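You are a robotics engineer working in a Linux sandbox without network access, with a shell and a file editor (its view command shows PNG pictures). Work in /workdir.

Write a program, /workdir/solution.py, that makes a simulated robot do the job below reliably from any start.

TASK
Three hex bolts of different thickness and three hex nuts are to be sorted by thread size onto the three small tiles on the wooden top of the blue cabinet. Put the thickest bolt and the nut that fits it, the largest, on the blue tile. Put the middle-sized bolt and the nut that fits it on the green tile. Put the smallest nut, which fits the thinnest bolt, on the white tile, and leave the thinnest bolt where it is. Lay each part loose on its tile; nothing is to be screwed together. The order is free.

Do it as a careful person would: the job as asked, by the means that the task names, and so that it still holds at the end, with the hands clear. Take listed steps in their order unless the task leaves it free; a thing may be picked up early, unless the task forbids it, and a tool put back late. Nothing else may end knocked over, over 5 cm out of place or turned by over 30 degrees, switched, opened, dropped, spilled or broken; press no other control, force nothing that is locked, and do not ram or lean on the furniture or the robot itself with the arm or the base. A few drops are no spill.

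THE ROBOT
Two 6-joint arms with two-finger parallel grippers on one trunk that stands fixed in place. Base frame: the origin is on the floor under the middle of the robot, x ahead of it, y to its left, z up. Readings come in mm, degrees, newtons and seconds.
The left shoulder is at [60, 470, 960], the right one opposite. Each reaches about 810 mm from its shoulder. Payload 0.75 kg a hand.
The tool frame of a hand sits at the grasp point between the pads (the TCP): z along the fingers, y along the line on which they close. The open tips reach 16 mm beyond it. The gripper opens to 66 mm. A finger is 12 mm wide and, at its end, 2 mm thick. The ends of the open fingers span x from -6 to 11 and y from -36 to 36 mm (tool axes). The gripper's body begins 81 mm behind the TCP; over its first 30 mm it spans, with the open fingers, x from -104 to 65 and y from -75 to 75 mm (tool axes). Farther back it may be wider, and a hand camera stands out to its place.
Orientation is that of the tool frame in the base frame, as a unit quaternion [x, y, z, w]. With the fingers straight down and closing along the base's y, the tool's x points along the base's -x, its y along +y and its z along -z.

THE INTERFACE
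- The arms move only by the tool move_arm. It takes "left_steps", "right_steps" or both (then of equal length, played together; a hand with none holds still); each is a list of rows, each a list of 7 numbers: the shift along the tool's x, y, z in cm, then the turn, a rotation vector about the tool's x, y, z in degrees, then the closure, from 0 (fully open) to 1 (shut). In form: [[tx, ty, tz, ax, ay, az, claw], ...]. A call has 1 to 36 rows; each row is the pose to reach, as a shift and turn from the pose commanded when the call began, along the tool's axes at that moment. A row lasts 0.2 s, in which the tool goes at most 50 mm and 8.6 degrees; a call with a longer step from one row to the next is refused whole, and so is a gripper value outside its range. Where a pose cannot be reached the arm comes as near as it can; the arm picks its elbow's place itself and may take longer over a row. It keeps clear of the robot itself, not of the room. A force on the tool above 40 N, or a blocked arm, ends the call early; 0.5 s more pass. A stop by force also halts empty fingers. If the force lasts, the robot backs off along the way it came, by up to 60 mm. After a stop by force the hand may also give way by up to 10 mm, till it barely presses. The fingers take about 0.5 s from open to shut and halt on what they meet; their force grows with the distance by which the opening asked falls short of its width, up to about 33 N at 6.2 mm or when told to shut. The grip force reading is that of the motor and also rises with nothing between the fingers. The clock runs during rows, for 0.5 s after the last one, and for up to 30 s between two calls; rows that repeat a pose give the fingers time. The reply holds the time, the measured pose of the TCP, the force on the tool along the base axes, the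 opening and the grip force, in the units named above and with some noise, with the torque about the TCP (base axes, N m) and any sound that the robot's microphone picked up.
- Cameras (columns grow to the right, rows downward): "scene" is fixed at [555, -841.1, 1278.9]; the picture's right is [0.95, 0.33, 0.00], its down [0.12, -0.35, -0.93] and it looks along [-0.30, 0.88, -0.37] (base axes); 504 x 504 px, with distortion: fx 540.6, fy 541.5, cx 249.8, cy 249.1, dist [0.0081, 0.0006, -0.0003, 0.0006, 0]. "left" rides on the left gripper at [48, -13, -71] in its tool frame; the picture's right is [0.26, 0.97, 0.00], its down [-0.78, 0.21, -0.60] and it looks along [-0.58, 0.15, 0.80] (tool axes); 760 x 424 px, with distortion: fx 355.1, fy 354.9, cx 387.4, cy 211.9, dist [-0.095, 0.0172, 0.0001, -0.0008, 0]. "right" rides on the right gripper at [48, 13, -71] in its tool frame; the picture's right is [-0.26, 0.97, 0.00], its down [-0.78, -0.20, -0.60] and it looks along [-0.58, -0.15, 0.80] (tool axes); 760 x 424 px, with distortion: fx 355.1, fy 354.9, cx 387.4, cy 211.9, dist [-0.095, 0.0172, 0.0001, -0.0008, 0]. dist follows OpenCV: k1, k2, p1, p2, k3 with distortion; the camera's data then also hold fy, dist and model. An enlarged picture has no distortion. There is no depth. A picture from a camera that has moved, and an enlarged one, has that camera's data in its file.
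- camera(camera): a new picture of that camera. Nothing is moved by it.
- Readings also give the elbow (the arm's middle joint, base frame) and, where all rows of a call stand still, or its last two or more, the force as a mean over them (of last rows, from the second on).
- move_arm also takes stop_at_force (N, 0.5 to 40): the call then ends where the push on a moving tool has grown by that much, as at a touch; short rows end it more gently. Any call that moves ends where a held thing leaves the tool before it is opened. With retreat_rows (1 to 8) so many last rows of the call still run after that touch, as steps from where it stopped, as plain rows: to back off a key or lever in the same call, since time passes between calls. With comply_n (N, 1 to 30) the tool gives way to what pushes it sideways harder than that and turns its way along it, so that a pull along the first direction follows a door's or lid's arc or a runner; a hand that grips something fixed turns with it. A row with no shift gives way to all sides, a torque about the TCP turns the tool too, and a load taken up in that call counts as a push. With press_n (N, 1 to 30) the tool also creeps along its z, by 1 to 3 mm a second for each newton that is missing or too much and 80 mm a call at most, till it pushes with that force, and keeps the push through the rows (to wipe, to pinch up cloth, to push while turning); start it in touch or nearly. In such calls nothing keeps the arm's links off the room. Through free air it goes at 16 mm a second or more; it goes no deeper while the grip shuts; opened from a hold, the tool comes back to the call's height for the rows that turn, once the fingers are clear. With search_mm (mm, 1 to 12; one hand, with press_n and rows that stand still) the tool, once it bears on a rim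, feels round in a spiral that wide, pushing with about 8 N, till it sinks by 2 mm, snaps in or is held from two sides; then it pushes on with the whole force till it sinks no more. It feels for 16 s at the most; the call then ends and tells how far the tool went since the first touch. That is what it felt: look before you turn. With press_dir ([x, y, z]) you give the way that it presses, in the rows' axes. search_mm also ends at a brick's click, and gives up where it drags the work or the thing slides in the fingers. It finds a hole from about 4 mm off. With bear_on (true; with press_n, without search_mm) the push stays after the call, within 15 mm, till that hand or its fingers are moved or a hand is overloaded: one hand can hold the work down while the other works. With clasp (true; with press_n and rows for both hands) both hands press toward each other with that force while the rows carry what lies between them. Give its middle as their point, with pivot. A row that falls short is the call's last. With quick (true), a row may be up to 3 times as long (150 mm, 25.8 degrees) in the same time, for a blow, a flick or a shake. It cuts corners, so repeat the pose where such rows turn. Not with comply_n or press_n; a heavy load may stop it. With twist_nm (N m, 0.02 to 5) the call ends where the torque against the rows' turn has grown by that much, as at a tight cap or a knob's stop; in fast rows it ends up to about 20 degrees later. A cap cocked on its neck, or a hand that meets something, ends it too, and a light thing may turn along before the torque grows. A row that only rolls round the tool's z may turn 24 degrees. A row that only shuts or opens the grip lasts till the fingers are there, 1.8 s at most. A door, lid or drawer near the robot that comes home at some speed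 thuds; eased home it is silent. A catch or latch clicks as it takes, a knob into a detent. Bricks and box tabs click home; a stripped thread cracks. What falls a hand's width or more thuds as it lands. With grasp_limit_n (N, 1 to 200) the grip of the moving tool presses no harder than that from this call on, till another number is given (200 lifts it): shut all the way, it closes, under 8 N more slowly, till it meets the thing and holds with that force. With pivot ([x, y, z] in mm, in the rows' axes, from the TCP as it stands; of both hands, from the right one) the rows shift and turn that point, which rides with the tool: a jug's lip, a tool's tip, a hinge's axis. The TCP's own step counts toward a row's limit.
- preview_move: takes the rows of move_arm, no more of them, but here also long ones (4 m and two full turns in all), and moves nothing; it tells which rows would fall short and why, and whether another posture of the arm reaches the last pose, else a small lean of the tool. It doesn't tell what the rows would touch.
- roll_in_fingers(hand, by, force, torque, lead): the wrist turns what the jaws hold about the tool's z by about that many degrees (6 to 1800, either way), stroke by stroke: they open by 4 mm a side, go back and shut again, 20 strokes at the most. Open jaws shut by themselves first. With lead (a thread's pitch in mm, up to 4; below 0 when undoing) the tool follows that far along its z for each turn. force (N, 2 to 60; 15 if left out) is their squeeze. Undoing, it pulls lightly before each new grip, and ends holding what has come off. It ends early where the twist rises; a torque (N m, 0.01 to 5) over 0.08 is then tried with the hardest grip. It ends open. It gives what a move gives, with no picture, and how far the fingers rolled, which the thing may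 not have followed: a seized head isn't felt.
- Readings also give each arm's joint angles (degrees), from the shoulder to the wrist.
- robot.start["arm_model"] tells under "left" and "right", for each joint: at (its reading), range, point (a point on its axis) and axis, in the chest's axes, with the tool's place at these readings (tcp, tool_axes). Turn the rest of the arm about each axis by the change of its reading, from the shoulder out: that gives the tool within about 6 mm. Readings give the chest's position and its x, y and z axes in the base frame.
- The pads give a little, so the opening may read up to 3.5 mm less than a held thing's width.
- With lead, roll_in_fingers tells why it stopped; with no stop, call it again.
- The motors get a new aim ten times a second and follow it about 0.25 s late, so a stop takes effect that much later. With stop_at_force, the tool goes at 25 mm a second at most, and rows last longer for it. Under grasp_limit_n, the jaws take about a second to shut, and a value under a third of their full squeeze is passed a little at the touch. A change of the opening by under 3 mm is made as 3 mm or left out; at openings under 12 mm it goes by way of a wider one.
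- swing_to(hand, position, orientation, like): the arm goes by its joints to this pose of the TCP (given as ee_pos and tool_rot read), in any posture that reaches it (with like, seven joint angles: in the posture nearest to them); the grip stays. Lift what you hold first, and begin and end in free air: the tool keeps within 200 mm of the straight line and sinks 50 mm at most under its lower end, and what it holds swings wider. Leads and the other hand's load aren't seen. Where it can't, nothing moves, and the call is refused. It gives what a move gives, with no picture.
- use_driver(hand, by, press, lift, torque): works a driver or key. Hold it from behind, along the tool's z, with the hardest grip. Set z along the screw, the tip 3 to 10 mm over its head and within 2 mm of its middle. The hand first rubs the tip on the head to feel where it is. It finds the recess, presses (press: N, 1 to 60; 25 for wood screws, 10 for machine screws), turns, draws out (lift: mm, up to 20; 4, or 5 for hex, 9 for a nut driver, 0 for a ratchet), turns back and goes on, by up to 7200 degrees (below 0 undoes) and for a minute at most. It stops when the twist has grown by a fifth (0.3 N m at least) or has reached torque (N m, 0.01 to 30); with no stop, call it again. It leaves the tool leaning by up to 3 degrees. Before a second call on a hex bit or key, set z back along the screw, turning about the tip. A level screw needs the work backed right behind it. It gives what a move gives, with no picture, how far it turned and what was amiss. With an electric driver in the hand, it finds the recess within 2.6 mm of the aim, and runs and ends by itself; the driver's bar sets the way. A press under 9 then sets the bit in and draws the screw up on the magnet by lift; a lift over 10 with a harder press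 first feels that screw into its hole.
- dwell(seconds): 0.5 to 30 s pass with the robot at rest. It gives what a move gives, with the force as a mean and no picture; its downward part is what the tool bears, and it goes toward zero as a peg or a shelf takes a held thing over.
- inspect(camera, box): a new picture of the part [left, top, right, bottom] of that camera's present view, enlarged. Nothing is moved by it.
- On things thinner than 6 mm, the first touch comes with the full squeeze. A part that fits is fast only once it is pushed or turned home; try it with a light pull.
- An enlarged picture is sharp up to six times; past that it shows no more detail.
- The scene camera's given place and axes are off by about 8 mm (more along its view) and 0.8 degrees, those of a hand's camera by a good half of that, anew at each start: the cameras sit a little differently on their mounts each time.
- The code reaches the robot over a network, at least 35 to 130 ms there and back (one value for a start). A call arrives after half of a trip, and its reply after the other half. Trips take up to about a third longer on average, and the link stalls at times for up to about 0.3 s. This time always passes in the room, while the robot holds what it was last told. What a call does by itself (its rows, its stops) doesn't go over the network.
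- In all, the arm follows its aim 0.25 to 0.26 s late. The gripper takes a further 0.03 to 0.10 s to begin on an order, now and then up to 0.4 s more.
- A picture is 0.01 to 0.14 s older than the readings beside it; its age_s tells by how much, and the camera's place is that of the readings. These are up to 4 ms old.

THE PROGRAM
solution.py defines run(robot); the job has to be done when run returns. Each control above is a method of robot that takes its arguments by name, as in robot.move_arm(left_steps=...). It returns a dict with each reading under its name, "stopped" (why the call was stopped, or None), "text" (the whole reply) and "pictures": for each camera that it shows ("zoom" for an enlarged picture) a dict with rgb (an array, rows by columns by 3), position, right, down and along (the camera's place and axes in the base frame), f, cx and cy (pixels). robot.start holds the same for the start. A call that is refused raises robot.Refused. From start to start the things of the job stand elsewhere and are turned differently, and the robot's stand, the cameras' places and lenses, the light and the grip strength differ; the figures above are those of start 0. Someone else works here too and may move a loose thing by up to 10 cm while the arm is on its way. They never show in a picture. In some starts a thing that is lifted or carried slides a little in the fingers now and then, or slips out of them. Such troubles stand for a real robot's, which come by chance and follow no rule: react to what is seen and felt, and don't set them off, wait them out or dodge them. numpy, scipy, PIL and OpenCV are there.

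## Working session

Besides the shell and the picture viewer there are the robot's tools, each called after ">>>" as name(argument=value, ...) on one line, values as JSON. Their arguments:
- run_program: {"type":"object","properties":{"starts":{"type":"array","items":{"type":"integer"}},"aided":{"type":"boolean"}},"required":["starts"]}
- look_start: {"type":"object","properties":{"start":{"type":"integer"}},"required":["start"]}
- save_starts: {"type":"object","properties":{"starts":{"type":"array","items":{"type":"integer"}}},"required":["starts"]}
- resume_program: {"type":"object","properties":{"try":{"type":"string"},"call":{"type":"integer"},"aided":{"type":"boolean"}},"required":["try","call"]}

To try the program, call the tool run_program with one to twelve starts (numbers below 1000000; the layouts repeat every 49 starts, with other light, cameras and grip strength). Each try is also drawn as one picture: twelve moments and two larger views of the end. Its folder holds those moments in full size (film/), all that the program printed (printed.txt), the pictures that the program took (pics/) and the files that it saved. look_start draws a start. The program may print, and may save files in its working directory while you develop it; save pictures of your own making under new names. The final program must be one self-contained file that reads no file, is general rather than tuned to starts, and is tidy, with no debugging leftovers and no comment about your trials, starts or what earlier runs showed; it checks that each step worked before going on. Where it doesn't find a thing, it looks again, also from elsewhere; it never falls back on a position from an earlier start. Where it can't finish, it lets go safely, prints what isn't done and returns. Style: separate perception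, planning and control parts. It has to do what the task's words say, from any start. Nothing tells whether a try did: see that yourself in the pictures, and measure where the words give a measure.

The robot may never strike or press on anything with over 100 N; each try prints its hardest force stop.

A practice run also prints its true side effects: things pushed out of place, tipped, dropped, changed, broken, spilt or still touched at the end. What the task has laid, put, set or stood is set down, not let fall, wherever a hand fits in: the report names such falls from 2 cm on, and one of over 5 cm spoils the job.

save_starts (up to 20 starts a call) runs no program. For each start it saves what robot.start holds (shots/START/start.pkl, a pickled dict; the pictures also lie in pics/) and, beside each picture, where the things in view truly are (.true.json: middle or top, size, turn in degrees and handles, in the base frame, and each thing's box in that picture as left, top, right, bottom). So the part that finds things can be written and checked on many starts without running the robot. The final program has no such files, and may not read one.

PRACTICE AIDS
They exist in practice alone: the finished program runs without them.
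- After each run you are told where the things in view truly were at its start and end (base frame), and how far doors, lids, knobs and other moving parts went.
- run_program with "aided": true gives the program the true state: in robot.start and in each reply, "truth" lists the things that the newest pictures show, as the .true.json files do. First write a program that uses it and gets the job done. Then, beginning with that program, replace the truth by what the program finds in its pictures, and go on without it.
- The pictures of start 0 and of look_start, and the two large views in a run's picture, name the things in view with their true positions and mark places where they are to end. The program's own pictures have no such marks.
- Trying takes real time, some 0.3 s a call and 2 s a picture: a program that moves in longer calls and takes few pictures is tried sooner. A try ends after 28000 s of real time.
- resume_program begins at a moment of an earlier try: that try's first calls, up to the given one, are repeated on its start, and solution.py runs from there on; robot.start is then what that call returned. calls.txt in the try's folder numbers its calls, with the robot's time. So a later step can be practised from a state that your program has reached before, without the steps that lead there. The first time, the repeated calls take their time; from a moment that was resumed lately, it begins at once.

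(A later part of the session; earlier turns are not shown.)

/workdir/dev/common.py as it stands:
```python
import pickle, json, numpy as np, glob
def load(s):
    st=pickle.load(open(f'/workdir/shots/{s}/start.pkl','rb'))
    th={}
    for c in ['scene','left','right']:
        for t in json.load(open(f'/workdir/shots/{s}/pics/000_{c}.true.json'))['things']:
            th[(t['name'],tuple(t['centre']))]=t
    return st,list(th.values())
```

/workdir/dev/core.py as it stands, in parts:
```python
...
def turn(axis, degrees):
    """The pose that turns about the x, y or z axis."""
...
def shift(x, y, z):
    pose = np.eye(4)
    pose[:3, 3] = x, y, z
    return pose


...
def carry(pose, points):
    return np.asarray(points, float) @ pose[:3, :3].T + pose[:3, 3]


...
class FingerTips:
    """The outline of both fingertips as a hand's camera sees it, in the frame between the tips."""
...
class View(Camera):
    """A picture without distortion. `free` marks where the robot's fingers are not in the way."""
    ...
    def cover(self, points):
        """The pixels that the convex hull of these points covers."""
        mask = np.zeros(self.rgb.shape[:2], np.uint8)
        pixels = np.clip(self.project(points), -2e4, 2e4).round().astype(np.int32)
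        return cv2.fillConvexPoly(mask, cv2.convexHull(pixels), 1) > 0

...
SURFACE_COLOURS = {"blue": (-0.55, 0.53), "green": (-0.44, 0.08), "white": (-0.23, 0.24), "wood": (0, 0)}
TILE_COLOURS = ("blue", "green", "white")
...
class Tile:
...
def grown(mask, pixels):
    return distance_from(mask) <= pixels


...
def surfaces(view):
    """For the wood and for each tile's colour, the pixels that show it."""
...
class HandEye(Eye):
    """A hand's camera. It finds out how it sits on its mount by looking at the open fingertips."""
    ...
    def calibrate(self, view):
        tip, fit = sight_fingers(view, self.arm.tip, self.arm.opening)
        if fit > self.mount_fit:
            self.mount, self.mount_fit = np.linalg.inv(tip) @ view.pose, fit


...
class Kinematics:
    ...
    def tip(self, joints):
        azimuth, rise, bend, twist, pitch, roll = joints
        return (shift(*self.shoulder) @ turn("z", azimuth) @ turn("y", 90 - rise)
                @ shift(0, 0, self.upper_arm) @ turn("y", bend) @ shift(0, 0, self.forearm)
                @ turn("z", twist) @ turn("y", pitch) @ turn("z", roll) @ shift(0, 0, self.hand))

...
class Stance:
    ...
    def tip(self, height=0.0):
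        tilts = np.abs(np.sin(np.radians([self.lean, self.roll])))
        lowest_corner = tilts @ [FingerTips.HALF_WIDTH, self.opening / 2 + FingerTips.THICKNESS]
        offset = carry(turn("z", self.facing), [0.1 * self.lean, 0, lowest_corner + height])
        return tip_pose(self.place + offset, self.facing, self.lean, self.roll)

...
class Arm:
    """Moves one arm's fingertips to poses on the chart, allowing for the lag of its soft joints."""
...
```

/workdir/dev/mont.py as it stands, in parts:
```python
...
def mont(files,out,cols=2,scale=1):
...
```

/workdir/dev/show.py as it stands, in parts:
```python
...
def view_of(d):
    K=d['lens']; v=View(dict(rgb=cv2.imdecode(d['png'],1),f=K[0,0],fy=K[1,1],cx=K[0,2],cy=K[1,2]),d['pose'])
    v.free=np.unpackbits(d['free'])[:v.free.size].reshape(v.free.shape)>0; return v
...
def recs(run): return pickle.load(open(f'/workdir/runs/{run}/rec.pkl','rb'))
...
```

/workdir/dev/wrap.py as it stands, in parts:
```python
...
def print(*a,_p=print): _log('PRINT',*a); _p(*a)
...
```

>>> run_program(starts=[0,8,14,16], aided=true)

```text
start 0: the program ran to its end; ended at 285 s after 184 calls; force stops 0; side effects: none; picture: runs/006_start0/film.png
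truly, at the start (base frame, mm): size ten hex bolt middle [321.0, 62.0, 896.0], turned -56.0 degrees; wall tile middle [455.0, 53.0, 892.0], turned 56.0 degrees; size ten hex nut middle [398.0, -94.0, 892.0], turned -95.0 degrees; size eight hex bolt middle [317.0, -184.0, 894.0], turned -118.0 degrees; wall tile middle [489.0, -270.0, 892.0], turned -157.0 degrees; size eight hex nut middle [290.0, -300.0, 891.0], turned -10.0 degrees; size six hex nut middle [352.0, -148.0, 891.0], turned 152.0 degrees; wall tile middle [524.0, -126.0, 892.0], turned -174.0 degrees; tiling case right catch middle [389.0, 236.0, 986.0], turned to 0.0 degrees (shut 0.0, open 100.0); size six hex bolt middle [509.0, -128.0, 901.0], turned 96.0 degrees; top blue drawer middle [448.0, -27.0, 741.0], slid to 0.0 (shut 0.0, open 425.0); spray bottle middle [700.0, 74.0, 1023.0], turned -90.0 degrees; tiling case lid middle [528.0, 379.0, 1007.0], turned to -0.0 degrees (shut 0.0, open 100.0)
truly, at the end (base frame, mm): size ten hex bolt middle [441.0, 40.0, 904.0], turned -31.0 degrees; wall tile middle [455.0, 53.0, 892.0], turned 56.0 degrees; size ten hex nut middle [473.0, 76.0, 900.0], turned -98.0 degrees; size eight hex bolt middle [508.0, -261.0, 902.0], turned -157.0 degrees; wall tile middle [489.0, -270.0, 892.0], turned -157.0 degrees; size eight hex nut middle [457.0, -285.0, 899.0], turned -34.0 degrees; size six hex nut middle [481.0, -131.0, 899.0], turned 98.0 degrees; wall tile middle [524.0, -126.0, 892.0], turned -174.0 degrees; tiling case left catch middle [371.0, 491.0, 986.0], turned to 0.0 degrees (shut 0.0, open 100.0); tiling case lid middle [528.0, 379.0, 1007.0], turned to -0.0 degrees (shut 0.0, open 100.0); tiling case right catch middle [389.0, 236.0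, 986.0], turned to 0.0 degrees (shut 0.0, open 100.0); tiling case middle [506.0, 372.0, 933.0], turned -86.0 degrees
truly, parts that move: tiling case right catch turns from 0 (shut) to 100 (open) degrees: 0 at the start, 0 to 0 on the way, 0 at the end; top blue drawer slides from 0 (shut) to 425 (open) mm: 0 at the start, 0 to 0 on the way, 0 at the end; tiling case lid turns from 0 (shut) to 100 (open) degrees: -0 at the start, -0 to -0 on the way, -0 at the end; tiling case left catch turns from 0 (shut) to 100 (open) degrees: 0 at the start, 0 to 0 on the way, 0 at the end; middle blue drawer slides from 0 (shut) to 425 (open) mm: 0 at the start, 0 to 0 on the way, 0 at the end

start 8: the program ran to its end; ended at 508 s after 327 calls; force stops 0; side effects: none; picture: runs/006_start8/film.png
truly, at the start (base frame, mm): size ten hex bolt middle [264.0, 265.0, 896.0], turned 78.0 degrees; wall tile middle [438.0, 329.0, 892.0], turned 163.0 degrees; size ten hex nut middle [358.0, 236.0, 892.0], turned 74.0 degrees; size eight hex bolt middle [350.0, 90.0, 894.0], turned -60.0 degrees; wall tile middle [392.0, -50.0, 892.0], turned 73.0 degrees; size eight hex nut middle [309.0, 35.0, 891.0], turned 85.0 degrees; wall tile middle [527.0, 155.0, 892.0], turned 173.0 degrees; tiling case right catch middle [389.0, 543.0, 986.0], turned to 0.0 degrees (shut 0.0, open 100.0); tiling case lid middle [528.0, 686.0, 1007.0], turned to -0.0 degrees (shut 0.0, open 100.0); spray bottle trigger middle [700.0, 418.0, 1113.0], turned to -0.0 degrees (shut 0.0, open 20.0); tiling case middle [506.0, 679.0, 933.0], turned -86.0 degrees; tiling case left catch middle [371.0, 798.0, 986.0], turned to 0.0 degrees (shut 0.0, open 100.0); spray bottle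 middle [700.0, 382.0, 1023.0], turned -90.0 degrees; size six hex bolt middle [512.0, 156.0, 901.0], turned 83.0 degrees
truly, at the end (base frame, mm): size ten hex bolt middle [467.0, 317.0, 904.0], turned 160.0 degrees; wall tile middle [438.0, 329.0, 892.0], turned 163.0 degrees; size ten hex nut middle [409.0, 338.0, 900.0], turned 68.0 degrees; size eight hex bolt middle [401.0, -16.0, 902.0], turned -68.0 degrees; wall tile middle [392.0, -50.0, 892.0], turned 73.0 degrees; size eight hex nut middle [381.0, -76.0, 899.0], turned 77.0 degrees; size six hex nut middle [558.0, 153.0, 899.0], turned 118.0 degrees; wall tile middle [527.0, 155.0, 892.0], turned 173.0 degrees; tiling case right catch middle [389.0, 543.0, 986.0], turned to 0.0 degrees (shut 0.0, open 100.0); tiling case lid middle [528.0, 686.0, 1007.0], turned to -0.0 degrees (shut 0.0, open 100.0); tiling case middle [506.0, 679.0, 933.0], turned -86.0 degrees
truly, parts that move: tiling case right catch turns from 0 (shut) to 100 (open) degrees: 0 at the start, 0 to 0 on the way, 0 at the end; tiling case lid turns from 0 (shut) to 100 (open) degrees: -0 at the start, -0 to -0 on the way, -0 at the end; spray bottle trigger turns from 0 (shut) to 20 (open) degrees: -0 at the start, -0 to -0 on the way, -0 at the end; tiling case left catch turns from 0 (shut) to 100 (open) degrees: 0 at the start, 0 to 0 on the way, 0 at the end; top blue drawer slides from 0 (shut) to 425 (open) mm: 0 at the start, 0 to 0 on the way, 0 at the end; middle blue drawer slides from 0 (shut) to 425 (open) mm: 0 at the start, 0 to 0 on the way, 0 at the end
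M10 bolt: the hand's camera does not see it there; looking again.
M6 nut: there is no surface where one was seen; looking again.
M6 nut: the fingers hold something 0.0 mm wide; looking again.
M6 nut: there is no surface where one was seen; looking again.
M6 nut: the hand's camera does not see it there; looking again.
M6 nut: the hand's camera does not see it there; looking again.

start 14: the program ran to its end; ended at 280 s after 197 calls; force stops 0; side effects: none; picture: runs/006_start14/film.png
truly, at the start (base frame, mm): size ten hex bolt middle [339.0, 137.0, 896.0], turned -55.0 degrees; wall tile middle [547.0, 143.0, 892.0], turned -44.0 degrees; size ten hex nut middle [319.0, 15.0, 892.0], turned -104.0 degrees; size eight hex bolt middle [389.0, -87.0, 894.0], turned -102.0 degrees; wall tile middle [493.0, -207.0, 892.0], turned 5.0 degrees; size eight hex nut middle [351.0, -122.0, 891.0], turned 178.0 degrees; size six hex nut middle [398.0, -45.0, 891.0], turned 42.0 degrees; wall tile middle [499.0, -52.0, 892.0], turned 60.0 degrees; size six hex bolt middle [506.0, -39.0, 901.0], turned -30.0 degrees; tiling case right catch middle [392.0, 362.0, 986.0], turned to 0.0 degrees (shut 0.0, open 100.0); top blue drawer middle [498.0, -77.0, 741.0], slid to 0.0 (shut 0.0, open 425.0)
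truly, at the end (base frame, mm): size ten hex bolt middle [535.0, 158.0, 904.0], turned -48.0 degrees; wall tile middle [547.0, 143.0, 892.0], turned -44.0 degrees; size ten hex nut middle [576.0, 117.0, 900.0], turned -127.0 degrees; size eight hex bolt middle [487.0, -205.0, 902.0], turned -159.0 degrees; wall tile middle [492.0, -205.0, 892.0], turned 6.0 degrees; size eight hex nut middle [533.0, -189.0, 899.0], turned 170.0 degrees; size six hex nut middle [478.0, -78.0, 899.0], turned 16.0 degrees; wall tile middle [498.0, -51.0, 892.0], turned 60.0 degrees; tiling case right catch middle [392.0, 362.0, 986.0], turned to 0.0 degrees (shut 0.0, open 100.0); tiling case left catch middle [374.0, 617.0, 986.0], turned to 0.0 degrees (shut 0.0, open 100.0)
truly, parts that move: tiling case right catch turns from 0 (shut) to 100 (open) degrees: 0 at the start, 0 to 0 on the way, 0 at the end; top blue drawer slides from 0 (shut) to 425 (open) mm: 0 at the start, 0 to 0 on the way, 0 at the end; tiling case left catch turns from 0 (shut) to 100 (open) degrees: 0 at the start, 0 to 0 on the way, 0 at the end; tiling case lid turns from 0 (shut) to 100 (open) degrees: -0 at the start, -0 to -0 on the way, -0 at the end; spray bottle trigger turns from 0 (shut) to 20 (open) degrees: -0 at the start, -0 to -0 on the way, -0 at the end; middle blue drawer slides from 0 (shut) to 425 (open) mm: 0 at the start, 0 to 0 on the way, 0 at the end

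start 16: the program ran to its end; ended at 630 s after 459 calls; force stops 0; side effects: none; picture: runs/006_start16/film.png
truly, at the start (base frame, mm): size ten hex bolt middle [284.0, 354.0, 896.0], turned -94.0 degrees; wall tile middle [497.0, 378.0, 892.0], turned 6.0 degrees; size ten hex nut middle [400.0, 274.0, 892.0], turned 160.0 degrees; size eight hex bolt middle [293.0, 159.0, 894.0], turned 98.0 degrees; wall tile middle [480.0, 16.0, 892.0], turned 114.0 degrees; size eight hex nut middle [318.0, -3.0, 891.0], turned 75.0 degrees; size six hex nut middle [296.0, 213.0, 891.0], turned 31.0 degrees; wall tile middle [517.0, 196.0, 892.0], turned 76.0 degrees; tiling case right catch middle [389.0, 567.0, 986.0], turned to 0.0 degrees (shut 0.0, open 100.0); size six hex bolt middle [520.0, 211.0, 901.0], turned -14.0 degrees; tiling case lid middle [528.0, 710.0, 1007.0], turned to -0.0 degrees (shut 0.0, open 100.0); spray bottle middle [700.0, 406.0, 1023.0], turned -90.0 degrees; tiling case middle [506.0, 703.0, 933.0], turned -86.0 degrees
truly, at the end (base frame, mm): size ten hex bolt middle [442.0, 375.0, 904.0], turned -86.0 degrees; wall tile middle [494.0, 378.0, 892.0], turned 7.0 degrees; size ten hex nut middle [513.0, 400.0, 900.0], turned -70.0 degrees; size eight hex bolt middle [474.0, 40.0, 902.0], turned 136.0 degrees; wall tile middle [481.0, 17.0, 892.0], turned 113.0 degrees; size eight hex nut middle [488.0, -14.0, 899.0], turned 87.0 degrees; size six hex nut middle [511.0, 169.0, 899.0], turned 58.0 degrees; wall tile middle [517.0, 196.0, 892.0], turned 76.0 degrees; tiling case right catch middle [389.0, 567.0, 986.0], turned to 0.0 degrees (shut 0.0, open 100.0); size six hex bolt middle [520.0, 211.0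, 901.0], turned -14.0 degrees
truly, parts that move: tiling case right catch turns from 0 (shut) to 100 (open) degrees: 0 at the start, 0 to 0 on the way, 0 at the end; tiling case lid turns from 0 (shut) to 100 (open) degrees: -0 at the start, -0 to -0 on the way, -0 at the end; top blue drawer slides from 0 (shut) to 425 (open) mm: 0 at the start, 0 to 0 on the way, 0 at the end; middle blue drawer slides from 0 (shut) to 425 (open) mm: 0 at the start, 0 to 0 on the way, 0 at the end
M8 nut: the green tile is not where it was; looking again.
M8 nut: the green tile is not where it was; looking again.
M8 nut: the green tile is not where it was; looking again.
M8 nut: the green tile is not where it was; looking again.
```

```bash
cd /workdir/dev; grep -vE " mv |zoom|full|fingers 0" ../runs/006_start8/trace.txt | awk '!/TRUTH/ || /six hex nut/ || NR<12' | cut -c1-200 | head -150
```

```text
 15    9.9 CHART b6:0.51[511 160 916] b8:0.67[351  87 908] b10:0.71[262 263 908] n6:0.89[302 164 908] n8:0.83[309  34 908] n10:0.88[356 235 908] missing []
 15    9.9 PLAN b10 left | pick [262.0 263.0 908.0] facing -101 lean 0 roll 0 open 30 cost 0.4 | drop [413.0 335.0 916.0] facing -21 lean 0 roll 0 open 24 cost 0.0 blue total 0.4
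 18   27.1 sight 6 b10 -> b10 0.36 d [ 1.4 18.2  9.0] yaw 0 tilt [-2.0  0.4]
 18   27.1 PRINT M10 bolt: the hand's camera does not see it there; looking again.
 28   36.0 CHART b6:0.51[511 160 916] b8:0.67[351  87 908] b10:0.71[262 263 908] n6:0.88[302 164 908] n8:0.83[309  34 908] n10:0.88[356 235 908] missing []
 28   36.0 PLAN n10 left | pick [356.0 235.0 908.0] facing -15 lean 0 roll 0 open 36 cost 2.3 | drop [413.0 335.0 916.0] facing -21 lean 0 roll 0 open 30 cost 0.0 blue total 2.3
 31   54.0 sight 14 n10 -> n10 0.81 d [  3.1   9.1 -20.8] yaw -0 tilt [ 1.4 -2.0]
 33   56.9 sight 15 n10 -> n10 0.83 d [ 2.5 -1.6  0.3] yaw -0 tilt [ 1.3 -2.1]
 35   58.8 sight 16 n10 -> n10 0.73 d [ 0.7 -0.4  0.6] yaw 0 tilt [ 1.1 -2.9]
 40   65.2 touch [ 1.0 -0.6  0.2] origin [-6.3 -7.1 19.9]
 41   65.2 sight 17 n10 -> n10 0.71 d [ 0.8 -0.3  0.2] yaw -1 tilt [ 1.7 -1.1]
 42   67.0 grip 0 w 17.4 tip [358.6 236.7 907.8] F [ 3.4 -0.2 11.7]
 45   71.2 tile 18 blue (array([-9.1, -3.1,  0.0]), -4)
 47   72.5 tile 19 blue (array([1.9, 1.0, 0.0]), 4)
 55   82.4 touch [-0.0  0.5 -0.3] origin [-7.1 -6.9 19.7]
 56   84.8 grip 30.0 w 30.3 tip [406.1 333.8 915.9] F [0.3 1.1 1.1]
 71   91.0 CHART b6:0.51[511 160 916] b8:0.66[351  87 908] b10:0.71[262 263 908] n6:0.87[302 164 908] n8:0.83[309  34 908] n10:0.73[405 337 916] missing []
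 71   91.0 PLAN b8 left | pick [351.0  87.0 908.0] facing -60 lean 20 roll 0 open 28 cost 0.8 | drop [402.0 -17.0 916.0] facing -69 lean 20 roll 0 open 22 cost 1.2 green total 2.4
 74  114.9 sight 32 b8 -> b8 0.72 d [-2.9 -1.7 -8.0] yaw -1 tilt [ 1.7 -0.7]
 76  117.5 sight 33 b8 -> b8 0.70 d [ 2.0 -0.1  2.5] yaw 0 tilt [ 1.6 -0.6]
 78  119.6 sight 34 b8 -> b8 0.67 d [0.3 0.5 2.2] yaw 0 tilt [ 2.3 -0.9]
 83  125.8 touch [ 0.9 -0.5  1.2] origin [-6.5 -5.6 23.0]
 84  125.8 sight 35 b8 -> b8 0.70 d [ 0.4 -0.1  0.0] yaw 0 tilt [ 2.0 -1.4]
 85  127.7 grip 0 w 6.6 tip [350.9  84.3 910.8] F [ 1.6 -1.5  7.7]
 88  131.6 tile 36 green (array([-5.2, -1.4,  0.0]), -2)
 94  139.0 touch [1.5 0.8 1.2] origin [-6.8 -5.5 23.0]
 95  141.0 grip 22 w 21.6 tip [400.9 -19.7 918.9] F [-3.3  4.0 -1.2]
108  148.7 CHART b6:0.51[511 160 916] b8:0.72[402 -15 916] b10:0.71[262 263 908] n6*:0.51[412 -33 916] n8:0.85[309  34 908] n10:0.74[405 337 916] missing []
108  148.7 PLAN n8 right | pick [309.0  34.0 908.0] facing 55 lean 10 roll 0 open 33 cost 1.2 | drop [383.0 -81.0 916.0] facing 50 lean 10 roll 0 open 27 cost 0.0 green total 1.2
111  168.7 sight 47 n8 -> n8 0.89 d [-8.8  8.2 12.3] yaw 0 tilt [-0.8 -0.9]
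113  171.2 sight 48 n8 -> n8 0.84 d [ 0.3  0.0 -3.8] yaw -1 tilt [-3.1 -1.7]
115  173.1 sight 49 n8 -> n8 0.85 d [-0.7 -1.1 -0.0] yaw 1 tilt [-2.0 -2.3]
119  178.4 touch [ 0.2 -1.8 -1.5] origin [  2.4 -12.6  14.6]
120  178.4 sight 50 n8 -> n8 0.88 d [-1.0 -0.6 -0.2] yaw 0 tilt [-1.7 -2.3]
121  180.3 grip 0 w 13.8 tip [309.4  32.6 907.6] F [ -5.3 -10.4   1.7]
124  184.7 tile 51 green (array([ 2.9, -0.9,  0.0]), 0)
129  190.8 touch [-1.5 -1.3  1.7] origin [  3.5 -12.0  14.8]
130  192.4 grip 26.8 w 26.7 tip [385.1 -82.5 918.0] F [-10.4 -11.9  -2.2]
140  199.6 CHART b6:0.51[511 160 916] b8:0.71[402 -15 916] b10:0.72[262 263 908] n6*:0.51[412 -33 916] n8:0.67[382 -76 916] n10:0.75[405 337 916] missing []
140  199.6 PLAN n6* left | pick [412.0 -33.0 916.0] facing 19 lean 20 roll -10 open 25 cost 15.5 | drop [557.0 152.0 916.0] facing -32 lean 20 roll 0 open 19 cost 0.0 white total 15.8
143  216.5 sight 59 n6* -> n6* 0.83 d [-14.1  -1.4  15.9] yaw 1 tilt [-4.4  1.9]
145  218.8 sight 60 n6* -> n6* 0.80 d [ 7.5  0.6 -7.7] yaw 1 tilt [-3.3  1.6]
147  221.0 sight 61 n6* -> n6* 0.85 d [ 2.2 -1.2 -0.6] yaw 1 tilt [-0.9  0.5]
156  231.9 PRINT M6 nut: there is no surface where one was seen; looking again.
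168  239.7 CHART b6:0.56[511 159 916] b8:0.71[402 -15 916] b10:0.72[262 263 908] n6*:0.52[412 -33 916] n8:0.65[382 -76 916] n10:0.73[405 337 916] missing []
168  239.7 PLAN b10 left | pick [262.0 263.0 908.0] facing -101 lean 0 roll 0 open 30 cost 1.4 | drop [465.0 319.0 916.0] facing -20 lean 0 roll 0 open 24 cost 0.6 blue total 2.0
171  258.0 sight 71 b10 -> b10 0.69 d [  7.4  -3.7 -16.3] yaw -1 tilt [ 1.7 -0.4]
173  260.6 sight 72 b10 -> b10 0.85 d [3.5 0.3 1.3] yaw 0 tilt [ 1.9 -0.7]
175  262.7 sight 73 b10 -> b10 0.81 d [ 0.9 -0.2  0.7] yaw -0 tilt [ 2.4 -1.0]
180  269.0 touch [ 1.0 -0.1  1.7] origin [-3.9 -6.4 21.5]
181  269.0 sight 74 b10 -> b10 0.80 d [ 0.7 -0.0  0.2] yaw 0 tilt [ 2.3 -1.0]
182  270.9 grip 0 w 8.7 tip [262.0 262.5 909.1] F [ 2.2 -1.7 10.6]
185  276.7 tile 75 blue (array([-0.5, -1.4,  0.0]), -4)
191  284.0 touch [ 2.5 -0.7  4.1] origin [-4.5 -6.3 21.4]
192  286.4 grip 24 w 23.7 tip [466.6 314.3 920.1] F [-3.9  2.2 -2.1]
201  292.8 CHART b6:0.51[511 160 916] b8:0.72[402 -15 916] b10:0.76[463 317 916] n6*:0.50[412 -33 916] n8:0.65[382 -76 916] n10:0.76[405 337 916] missing []
201  292.8 PLAN n6* left | pick [412.0 -33.0 916.0] facing 20 lean 10 roll -20 open 15 cost 17.7 | drop [558.0 161.0 916.0] facing -31 lean 20 roll 0 open 19 cost 0.1 white total 18.5
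204  308.4 sight 82 n6* -> n6* 0.74 d [-13.1   7.4  11.2] yaw -4 tilt [-4.0  5.1]
206  310.9 sight 83 n6* -> n6* 0.51 d [ 0.9 -0.2 -1.1] yaw 2 tilt [-2.1  2.7]
208  312.8 sight 84 n6* -> n6* 0.57 d [ 2.1 -2.1 -1.0] yaw 0 tilt [-2.8  5.1]
214  320.3 touch [ 0.7 -0.6 -3.8] origin [  5.5 -11.4  12.2]
215  320.3 sight 85 n6* -> n6* 0.51 d [ 0.5 -0.8 -1.8] yaw -2 tilt [-0.3  4.6]
216  322.2 grip 0 w 0.0 tip [412.1 -33.0 917.6] F [ 2.4 -4.1  7.0]
216  322.2 PRINT M6 nut: the fingers hold something 0.0 mm wide; looking again.
217  324.1 grip 14.0 w 14.1 tip [412.2 -33.3 917.9] F [-4.0  5.6 -1.7]
226  331.9 CHART b6:0.51[511 160 916] b8:0.75[402 -17 916] b10:0.76[463 316 916] n6*:0.56[413 -35 916] n8:0.70[383 -76 916] n10:0.74[405 337 916] missing []
226  331.9 PLAN n6* left | pick [413.0 -35.0 916.0] facing 20 lean 30 roll -10 open 25 cost 17.4 | drop [557.0 152.0 916.0] facing -32 lean 20 roll 0 open 19 cost 0.0 white total 18.1
229  348.0 sight 92 n6* -> n6* 0.88 d [-6.0  1.8  6.8] yaw 2 tilt [-8.2 -0.3]
231  350.5 sight 93 n6* -> n6* 0.89 d [ 3.4 -1.3 -1.5] yaw 0 tilt [-8.8 -0.2]
233  352.7 sight 94 n6* -> n6* 0.91 d [ 1.4 -1.0 -0.4] yaw 1 tilt [-6.2 -1.6]
238  359.0 touch [ 1.6 -3.0  4.1] origin [  6.1 -10.2   9.0]
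239  359.0 sight 95 n6* -> n6* 0.79 d [ 0.5 -0.2 -1.9] yaw 1 tilt [-1.8 -2.0]
249  371.2 PRINT M6 nut: there is no surface where one was seen; looking again.
258  379.1 CHART b6:0.51[511 160 916] b8:0.73[402 -17 916] b10:0.77[463 316 916] n6*:0.51[413 -35 916] n8:0.67[383 -76 916] n10:0.74[405 337 916] missing []
258  379.1 PLAN n6* left | pick [413.0 -35.0 916.0] facing -160 lean -10 roll 20 open 25 cost 17.3 | drop [480.0 160.0 916.0] facing -6 lean 0 roll 0 open 19 cost 1.1 white total 18.8
262  397.2 sight 102 n6* -> n6* 0.45 d [ 2.9 13.2  9.5] yaw 4 tilt [-0.8 -0.7]
264  399.7 sight 103 n6* -> n6* 0.41 d [ 0.8 -4.5 -8.6] yaw 1 tilt [-1.2 -0.1]
264  399.7 PRINT M6 nut: the hand's camera does not see it there; looking again.
273  410.1 CHART b6:0.52[511 160 916] b8:0.73[402 -17 916] b10:0.76[463 317 916] n6*:0.54[413 -35 916] n8:0.68[383 -76 916] n10:0.75[405 337 916] missing []
273  410.1 PLAN n6* left | pick [413.0 -35.0 916.0] facing -160 lean -20 roll 10 open 25 cost 16.4 | drop [470.0 171.0 916.0] facing -94 lean -10 roll 0 open 19 cost 1.6 white total 18.4
277  427.7 sight 110 n6* -> n6* 0.57 d [-0.9 -6.3 -6.9] yaw 8 tilt [-3.9  4.1]
279  430.4 sight 111 n6* -> n6* 0.43 d [ 1.1 -0.1  4.7] yaw -3 tilt [-2.5 -1.1]
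281  432.1 sight 112 n6* -> n6* 0.41 d [ 1.8 -1.6 -4.2] yaw 1 tilt [-3.9 -1.0]
281  432.1 PRINT M6 nut: the hand's camera does not see it there; looking again.
295  443.5 CHART b6:0.51[511 160 916] b8:0.69[401 -17 916] b10:0.77[463 316 916] n6:0.86[302 164 908] n8:0.68[383 -76 916] n10:0.74[405 337 916] missing []
295  443.5 PLAN n6 left | pick [302.0 164.0 908.0] facing -67 lean 10 roll 0 open 30 cost 0.4 | drop [557.0 152.0 916.0] facing -31 lean 20 roll 0 open 24 cost 0.0 white total 1.1
298  465.2 sight 123 n6 -> n6 0.77 d [  3.7  -8.0 -18.8] yaw 1 tilt [ 0.0 -2.6]
300  468.2 sight 124 n6 -> n6 0.71 d [ 3.2 -1.1  1.1] yaw -1 tilt [ 1.5 -1.7]
302  470.1 sight 125 n6 -> n6 0.68 d [ 0.8 -0.5  0.7] yaw -0 tilt [ 1.6 -1.5]
306  475.3 touch [ 1.4 -0.6  1.6] origin [-5.2 -7.2 20.7]
307  475.3 sight 126 n6 -> n6 0.76 d [ 0.3 -0.2  0.4] yaw -0 tilt [ 1.6 -1.5]
308  477.1 grip 0 w 9.9 tip [304.2 161.7 910.1] F [-2.1  3.7  2.3]
309  478.6    TRUTH size six hex nut [305.0, 166.0, 891.0] -> [303.0, 167.0, 925.0] 84.0
310  482.4    TRUTH size six hex nut [303.0, 167.0, 925.0] -> [556.0, 158.0, 919.0] 118.0
311  482.4 tile 127 white (array([-1.8, -2.8,  0.0]), 0)
312  483.9    TRUTH size six hex nut [556.0, 158.0, 919.0] -> [558.0, 153.0, 908.0] 118.0
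315  487.5    TRUTH size six hex nut [558.0, 153.0, 908.0] -> [558.0, 153.0, 905.0] 118.0
316  488.6    TRUTH size six hex nut [558.0, 153.0, 905.0] -> [559.0, 152.0, 900.0] 118.0
317  489.8 touch [ 2.6 -0.0  1.3] origin [-5.5 -7.0 20.3]
318  491.9 grip 23.6 w 23.7 tip [559.0 148.7 918.9] F [-8.3  5.6 -3.0]
327  499.0 CHART b6:0.61[511 159 916] b8:0.74[402 -17 916] b10:0.76[463 317 916] n6:0.84[556 154 916] n8:0.68[383 -76 916] n10:0.74[405 337 916] missing []
327  499.0 END cpu 157
```

```bash
cd /workdir/dev; grep -E "tile |PRINT|CHART|END|STOP|text" ../runs/006_start16/trace.txt | cut -c1-200 | head -50; grep -h END ../runs/006*/trace.txt
```

```text
 15   10.8 CHART b6:0.66[504 223 914] b8:0.65[278 179 906] b10:0.76[270 367 906] n6:0.73[281 229 906] n8:0.70[301  17 906] n10:0.70[384 288 906] missing []
 31   38.5 tile 11 blue (array([7.4, 1.9, 0.0]), -2)
 33   39.9 tile 12 blue (array([0.0, 0.0, 0.0]), 0)
 66   85.5 CHART b6:0.66[504 223 914] b8:0.68[278 179 906] b10:0.90[425 385 914] n6:0.70[281 229 906] n8:0.70[301  17 906] n10:0.67[384 288 906] missing []
 84  112.3 tile 34 blue (array([17.1, 26.1,  0.0]), -2)
 86  114.1 tile 35 blue (array([-2.7, -4.7,  0.0]), 2)
116  159.4 CHART b6:0.67[504 223 914] b8:0.65[278 179 906] b10:0.89[422 385 914] n6:0.74[281 229 906] n8:0.70[301  17 906] n10:0.68[495 410 914] missing []
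133  181.6 tile 57 green (array([ 3.3, -0.8,  0.0]), -10)
155  199.0 CHART b6:0.66[504 223 914] b8:0.85[453  58 914] b10:0.74[425 385 914] n6:0.74[281 229 906] n8:0.71[301  17 906] n10:0.67[495 410 914] missing []
173  235.3 tile 73 green None
173  235.3 PRINT M8 nut: the green tile is not where it was; looking again.
209  289.8 CHART b6:0.66[504 223 914] b8:0.84[454  58 914] b10:0.84[421 387 914] n6:0.75[281 229 906] n8:0.70[303  18 906] n10:0.67[495 410 914] missing []
226  311.2 tile 94 white (array([6.2, 4.2, 0.0]), -4)
256  355.8 CHART b6:0.65[504 223 914] b8:0.85[453  58 914] b10:0.88[421 386 914] n6:0.86[492 183 914] n8:0.69[303  18 906] n10:0.68[495 410 914] missing []
274  379.9 tile 116 green None
274  379.9 PRINT M8 nut: the green tile is not where it was; looking again.
310  429.2 CHART b6:0.65[504 223 914] b8:0.86[453  58 914] b10:0.87[422 386 914] n6:0.89[492 183 914] n8:0.67[304  19 906] n10:0.68[495 410 914] missing []
326  450.4 tile 137 green None
326  450.4 PRINT M8 nut: the green tile is not where it was; looking again.
363  499.3 CHART b6:0.65[504 223 914] b8:0.86[453  58 914] b10:0.87[421 387 914] n6:0.88[492 183 914] n8:0.68[304  20 906] n10:0.67[495 410 914] missing []
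382  524.9 tile 165 green None
382  524.9 PRINT M8 nut: the green tile is not where it was; looking again.
412  547.3 CHART b6:0.65[504 223 914] b8:0.85[453  58 914] b10:0.75[425 385 914] n6:0.86[492 183 914] n8:0.68[305  19 906] n10:0.66[495 410 914] missing []
429  589.2 tile 186 green (array([10.9, -4.4,  0.0]), -4)
431  590.8 tile 187 green (array([-2.1,  5.6,  0.0]), 2)
459  629.9 CHART b6:0.66[504 223 914] b8:0.86[453  58 914] b10:0.87[421 385 914] n6:0.88[492 183 914] n8:0.64[468   3 914] n10:0.66[495 410 914] missing []
459  629.9 END cpu 184
184  275.6 END cpu 72
197  269.6 END cpu 75
459  629.9 END cpu 184
327  499.0 END cpu 157
```

```bash
cd /workdir/dev; python3 show.py 4 .6 006_start8 6 59 61 95 18 006_start16 0 11 34 35 57 73 116 137 165 186 94
```

```text
(no output)
```

View /workdir/dev/v/m.png

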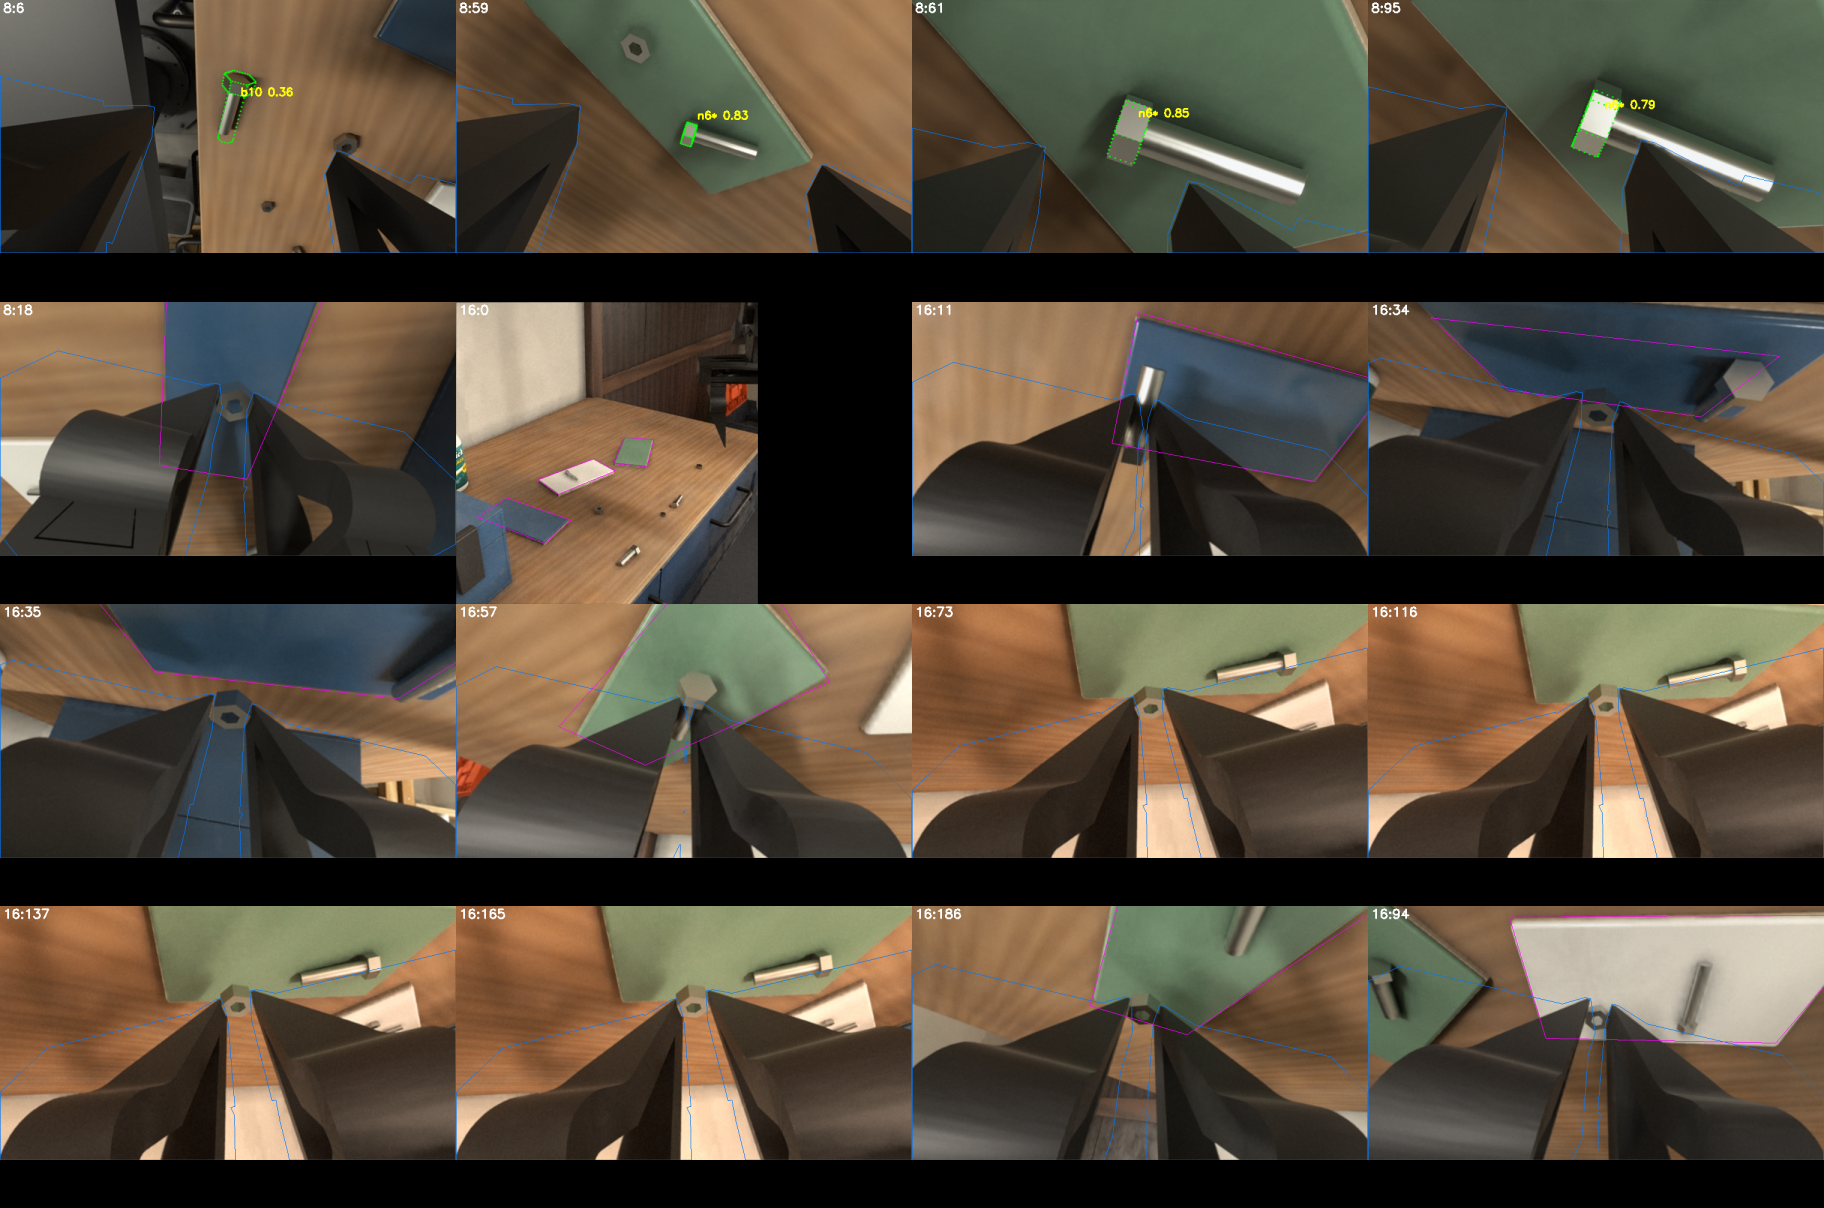

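```bash
cd /workdir/dev; grep -E "sight|PLAN" ../runs/006_start16/trace.txt | cut -c1-190 | head -24; cat > t7.py <<'EOF'
from show import *
from common import load
np.set_printoptions(precision=2)
class R: pass
def colours(v):
    logs=np.log(cv2.GaussianBlur(v.rgb.astype(np.float32),(0,0),.9)+4); return logs[...,[0,2]]-logs[...,1:2],logs[...,1]
W=[];O={k:[] for k in TILE_COLOURS};F=[];D=[]
for s in range(20):
    r=R(); r.start,th=load(s); out=''
    tt=dict(zip(['blue','white','green'],sorted([t for t in th if t['name']=='wall tile'],key=lambda t:-t['centre'][1])))
    tiles={k:Tile(k,shift(*t['centre'][:2],896)@turn('z',t['yaw'])) for k,t in tt.items()}
    for cam in ['scene','left','right']:
        if cam=='scene': v=View(r.start['pictures'][cam])
        else:
            a=Arm(r,cam); e=HandEye(r,a); e.calibrate(View(e.first_picture,a.tip@e.stated_mount)); v=View(e.first_picture,a.tip@e.mount,[carry(a.tip,h) for h in FingerTips(66).hulls])
        c,l=colours(v); ok=v.free&(l>np.log(45))
        pts=np.array([t['centre'] for t in th if 'hex' in t['name'] or 'wall' in t['name']]); m=v.cover(pts)&ok
        for t in tiles.values(): m&=~grown(v.cover(t.corners),8)
        if m.sum()<300: D.append((s,cam,v,None)); continue
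        w=np.median(c[m],0); W.append(w); out+=f' {cam} {w}'; D.append((s,cam,v,w))
        for k,t in tiles.items():
            m=v.cover(t.place+.5*(t.corners-t.place))&ok
            if m.sum()>300: O[k].append(np.median(c[m],0)-w)
    print(s,out)
W=np.array(W); print(W.mean(0),W.std(0),W.min(0),W.max(0),np.corrcoef(W.T)[0,1])
for k in O: print(k,np.percentile(O[k],[15,50,85],axis=0).T.ravel())
for d in D: d[2].slopes=None
pickle.dump(D,open('cols.pkl','wb'))
EOF
python3 t7.py; rm -f fing.pkl fits.pkl
```

```text
 15   10.8 PLAN b10 left | pick [270.0 367.0 906.0] facing -95 lean -10 roll 0 open 30 cost 0.6 | drop [421.0 384.0 914.0] facing -88 lean -10 roll 0 open 24 cost 6.3 blue total 7.0
 18   21.7 sight 7 b10 -> b10 0.63 d [ 17.6 -13.2 -23.5] yaw -2 tilt [-0.8 -2.6]
 20   24.6 sight 8 b10 -> b10 0.68 d [-0.1 -1.3  4.5] yaw -1 tilt [-0.5 -1.3]
 22   26.5 sight 9 b10 -> b10 0.74 d [-0.4  0.1  2.1] yaw 0 tilt [-0.6 -1.4]
 27   31.9 sight 10 b10 -> b10 0.72 d [-0.2 -0.6 -0.2] yaw -0 tilt [-0.8 -1.1]
 66   85.5 PLAN n10 left | pick [384.0 288.0 906.0] facing -52 lean 20 roll 0 open 36 cost 1.1 | drop [487.0 390.0 914.0] facing 78 lean 40 roll 0 open 30 cost 1.7 blue total 5.5
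 69   89.9 sight 30 n10 -> n10 0.87 d [ 0.0  2.3 -1.6] yaw -1 tilt [-1.8 -2.1]
 71   92.7 sight 31 n10 -> n10 0.81 d [ 0.7 -2.1  0.1] yaw -0 tilt [-2.1 -1.9]
 73   94.7 sight 32 n10 -> n10 0.73 d [ 0.2 -0.1  0.4] yaw -0 tilt [-1.9 -1.8]
 80  102.5 sight 33 n10 -> n10 0.90 d [-0.6 -0.6 -0.4] yaw -0 tilt [-1.8 -1.7]
116  159.4 PLAN b8 left | pick [278.0 179.0 906.0] facing -82 lean 20 roll 0 open 28 cost 1.1 | drop [450.0  56.0 914.0] facing -46 lean 20 roll 0 open 22 cost 0.3 green total 1.8
119  163.0 sight 53 b8 -> b8 0.73 d [-0.7 -3.6 -5.3] yaw -2 tilt [-2.0 -1.2]
121  165.7 sight 54 b8 -> b8 0.67 d [-0.1 -1.5  1.8] yaw -1 tilt [-2.6 -0.6]
123  167.8 sight 55 b8 -> b8 0.75 d [-0.1  0.1  0.9] yaw -0 tilt [-2.1 -0.4]
129  174.5 sight 56 b8 -> b8 0.77 d [-0.3 -0.2  0.0] yaw -0 tilt [-2.4 -0.5]
155  199.0 PLAN n8 right | pick [301.0  17.0 906.0] facing 44 lean 20 roll 0 open 33 cost 1.2 | drop [476.0  -4.0 914.0] facing 46 lean 30 roll 0 open 27 cost 0.2 green total 2.5
158  216.2 sight 69 n8 -> n8 0.77 d [5.7 2.5 6.6] yaw 1 tilt [-1.4  0.6]
160  218.9 sight 70 n8 -> n8 0.72 d [-1.4  0.3  0.0] yaw 0 tilt [-1.2  0.4]
162  220.9 sight 71 n8 -> n8 0.74 d [-0.6  0.1 -0.1] yaw -0 tilt [-1.1  0.6]
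169  228.6 sight 72 n8 -> n8 0.86 d [ 0.1  0.5 -0.3] yaw 0 tilt [-1.4  0.6]
209  289.8 PLAN n6 left | pick [281.0 229.0 906.0] facing -60 lean 0 roll 0 open 30 cost 0.0 | drop [489.0 178.0 914.0] facing -35 lean 10 roll 0 open 24 cost 0.0 white total 0.5
212  293.2 sight 90 n6 -> n6 0.81 d [ 2.1  0.7 -5.7] yaw -2 tilt [-1.5 -1.4]
214  295.8 sight 91 n6 -> n6 0.81 d [-2.7  0.0  2.5] yaw -0 tilt [-2.0 -1.8]
216  297.6 sight 92 n6 -> n6 0.72 d [-0.1 -0.4 -0.4] yaw 0 tilt [-2.7 -1.5]
0  scene [ 0.28 -0.37] left [ 0.30 -0.42] right [ 0.28 -0.39]
1  scene [ 0.30 -0.40] left [ 0.27 -0.37] right [ 0.28 -0.33]
2  scene [ 0.22 -0.27] left [ 0.21 -0.27] right [ 0.16 -0.23]
3  scene [ 0.31 -0.35] left [ 0.35 -0.37] right [ 0.30 -0.36]
4  scene [ 0.22 -0.25] left [ 0.28 -0.29] right [ 0.22 -0.27]
5  scene [ 0.27 -0.33] left [ 0.23 -0.35] right [ 0.22 -0.31]
6  scene [ 0.30 -0.33] left [ 0.27 -0.33] right [ 0.29 -0.33]
7  scene [ 0.22 -0.29] left [ 0.23 -0.29]
8  scene [ 0.28 -0.35] left [ 0.25 -0.33]
9  scene [ 0.24 -0.27] left [ 0.26 -0.32] right [ 0.22 -0.31]
10  scene [ 0.24 -0.34] left [ 0.27 -0.36] right [ 0.28 -0.42]
11  scene [ 0.23 -0.33] left [ 0.25 -0.34] right [ 0.23 -0.34]
12  scene [ 0.16 -0.25] left [ 0.22 -0.29] right [ 0.31 -0.36]
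13  scene [ 0.21 -0.30] left [ 0.25 -0.33] right [ 0.24 -0.33]
14  scene [ 0.22 -0.29] left [ 0.24 -0.30] right [ 0.21 -0.30]
15  scene [ 0.30 -0.37] left [ 0.29 -0.42] right [ 0.28 -0.38]
16  scene [ 0.28 -0.36] left [ 0.25 -0.33]
17  scene [ 0.27 -0.35] left [ 0.29 -0.37] right [ 0.28 -0.36]
18  scene [ 0.23 -0.30] left [ 0.18 -0.29] right [ 0.22 -0.28]
19  scene [ 0.26 -0.33] left [ 0.24 -0.30] right [ 0.21 -0.31]
[ 0.25 -0.33] [ 0.04  0.04] [ 0.16 -0.42] [ 0.35 -0.23] -0.7817251773142994
blue [-0.59 -0.53 -0.48  0.50  0.53  0.55]
green [-0.47 -0.45 -0.43  0.08  0.10  0.13]
white [-0.25 -0.23 -0.22  0.24  0.25  0.27]
```

```bash
cd /workdir/dev; cat > t8.py <<'EOF'
from show import *
np.set_printoptions(precision=2)
def colours(v):
    logs=np.log(cv2.GaussianBlur(v.rgb.astype(np.float32),(0,0),3)+4); return logs[...,[0,2]]-logs[...,1:2],logs[...,1]
R=recs('006_start16'); v=view_of(R[73]['view']); c,l=colours(v)
for p in [(100,60),(200,100),(400,40),(500,60),(330,120),(700,30),(400,300)]: print(p,c[p[1],p[0]],v.rgb[p[1],p[0]])
print({k:m.mean().round(3) for k,m in surfaces(v).items()})
def cls(v):
    im=v.rgb[:,:,::-1]//3
    for k,col in zip(SURFACE_COLOURS,[(160,0,0),(0,140,0),(150,150,150),(0,50,120)]): im[surfaces(v)[k]]+=np.uint8(col)
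    return np.ascontiguousarray(im)
ims=[]
for run in ['005_start4','006_start0','006_start8','006_start14','006_start16']:
    seen=set()
    for i,r in enumerate(recs(run)):
        if r['kind']=='tile' and i-1 not in seen and i not in (116,137,165): ims.append(cls(view_of(r['view']))); seen.add(i)
mont(ims,'v/m.png',5,.42)
EOF
python3 t8.py
```

```text
(100, 60) [ 0.42 -0.46] [ 160  103   64]
(200, 100) [ 0.43 -0.51] [ 140   92   52]
(400, 40) [-0.03 -0.31] [ 147  151  111]
(500, 60) [-0.05 -0.31] [ 145  154  110]
(330, 120) [-0.01 -0.33] [ 109  111   79]
(700, 30) [-0.04 -0.32] [ 147  153  110]
(400, 300) [ 0.29 -0.31] [ 171  125   86]
{'blue': np.float64(0.0), 'green': np.float64(0.0), 'white': np.float64(0.0), 'wood': np.float64(0.17)}
```

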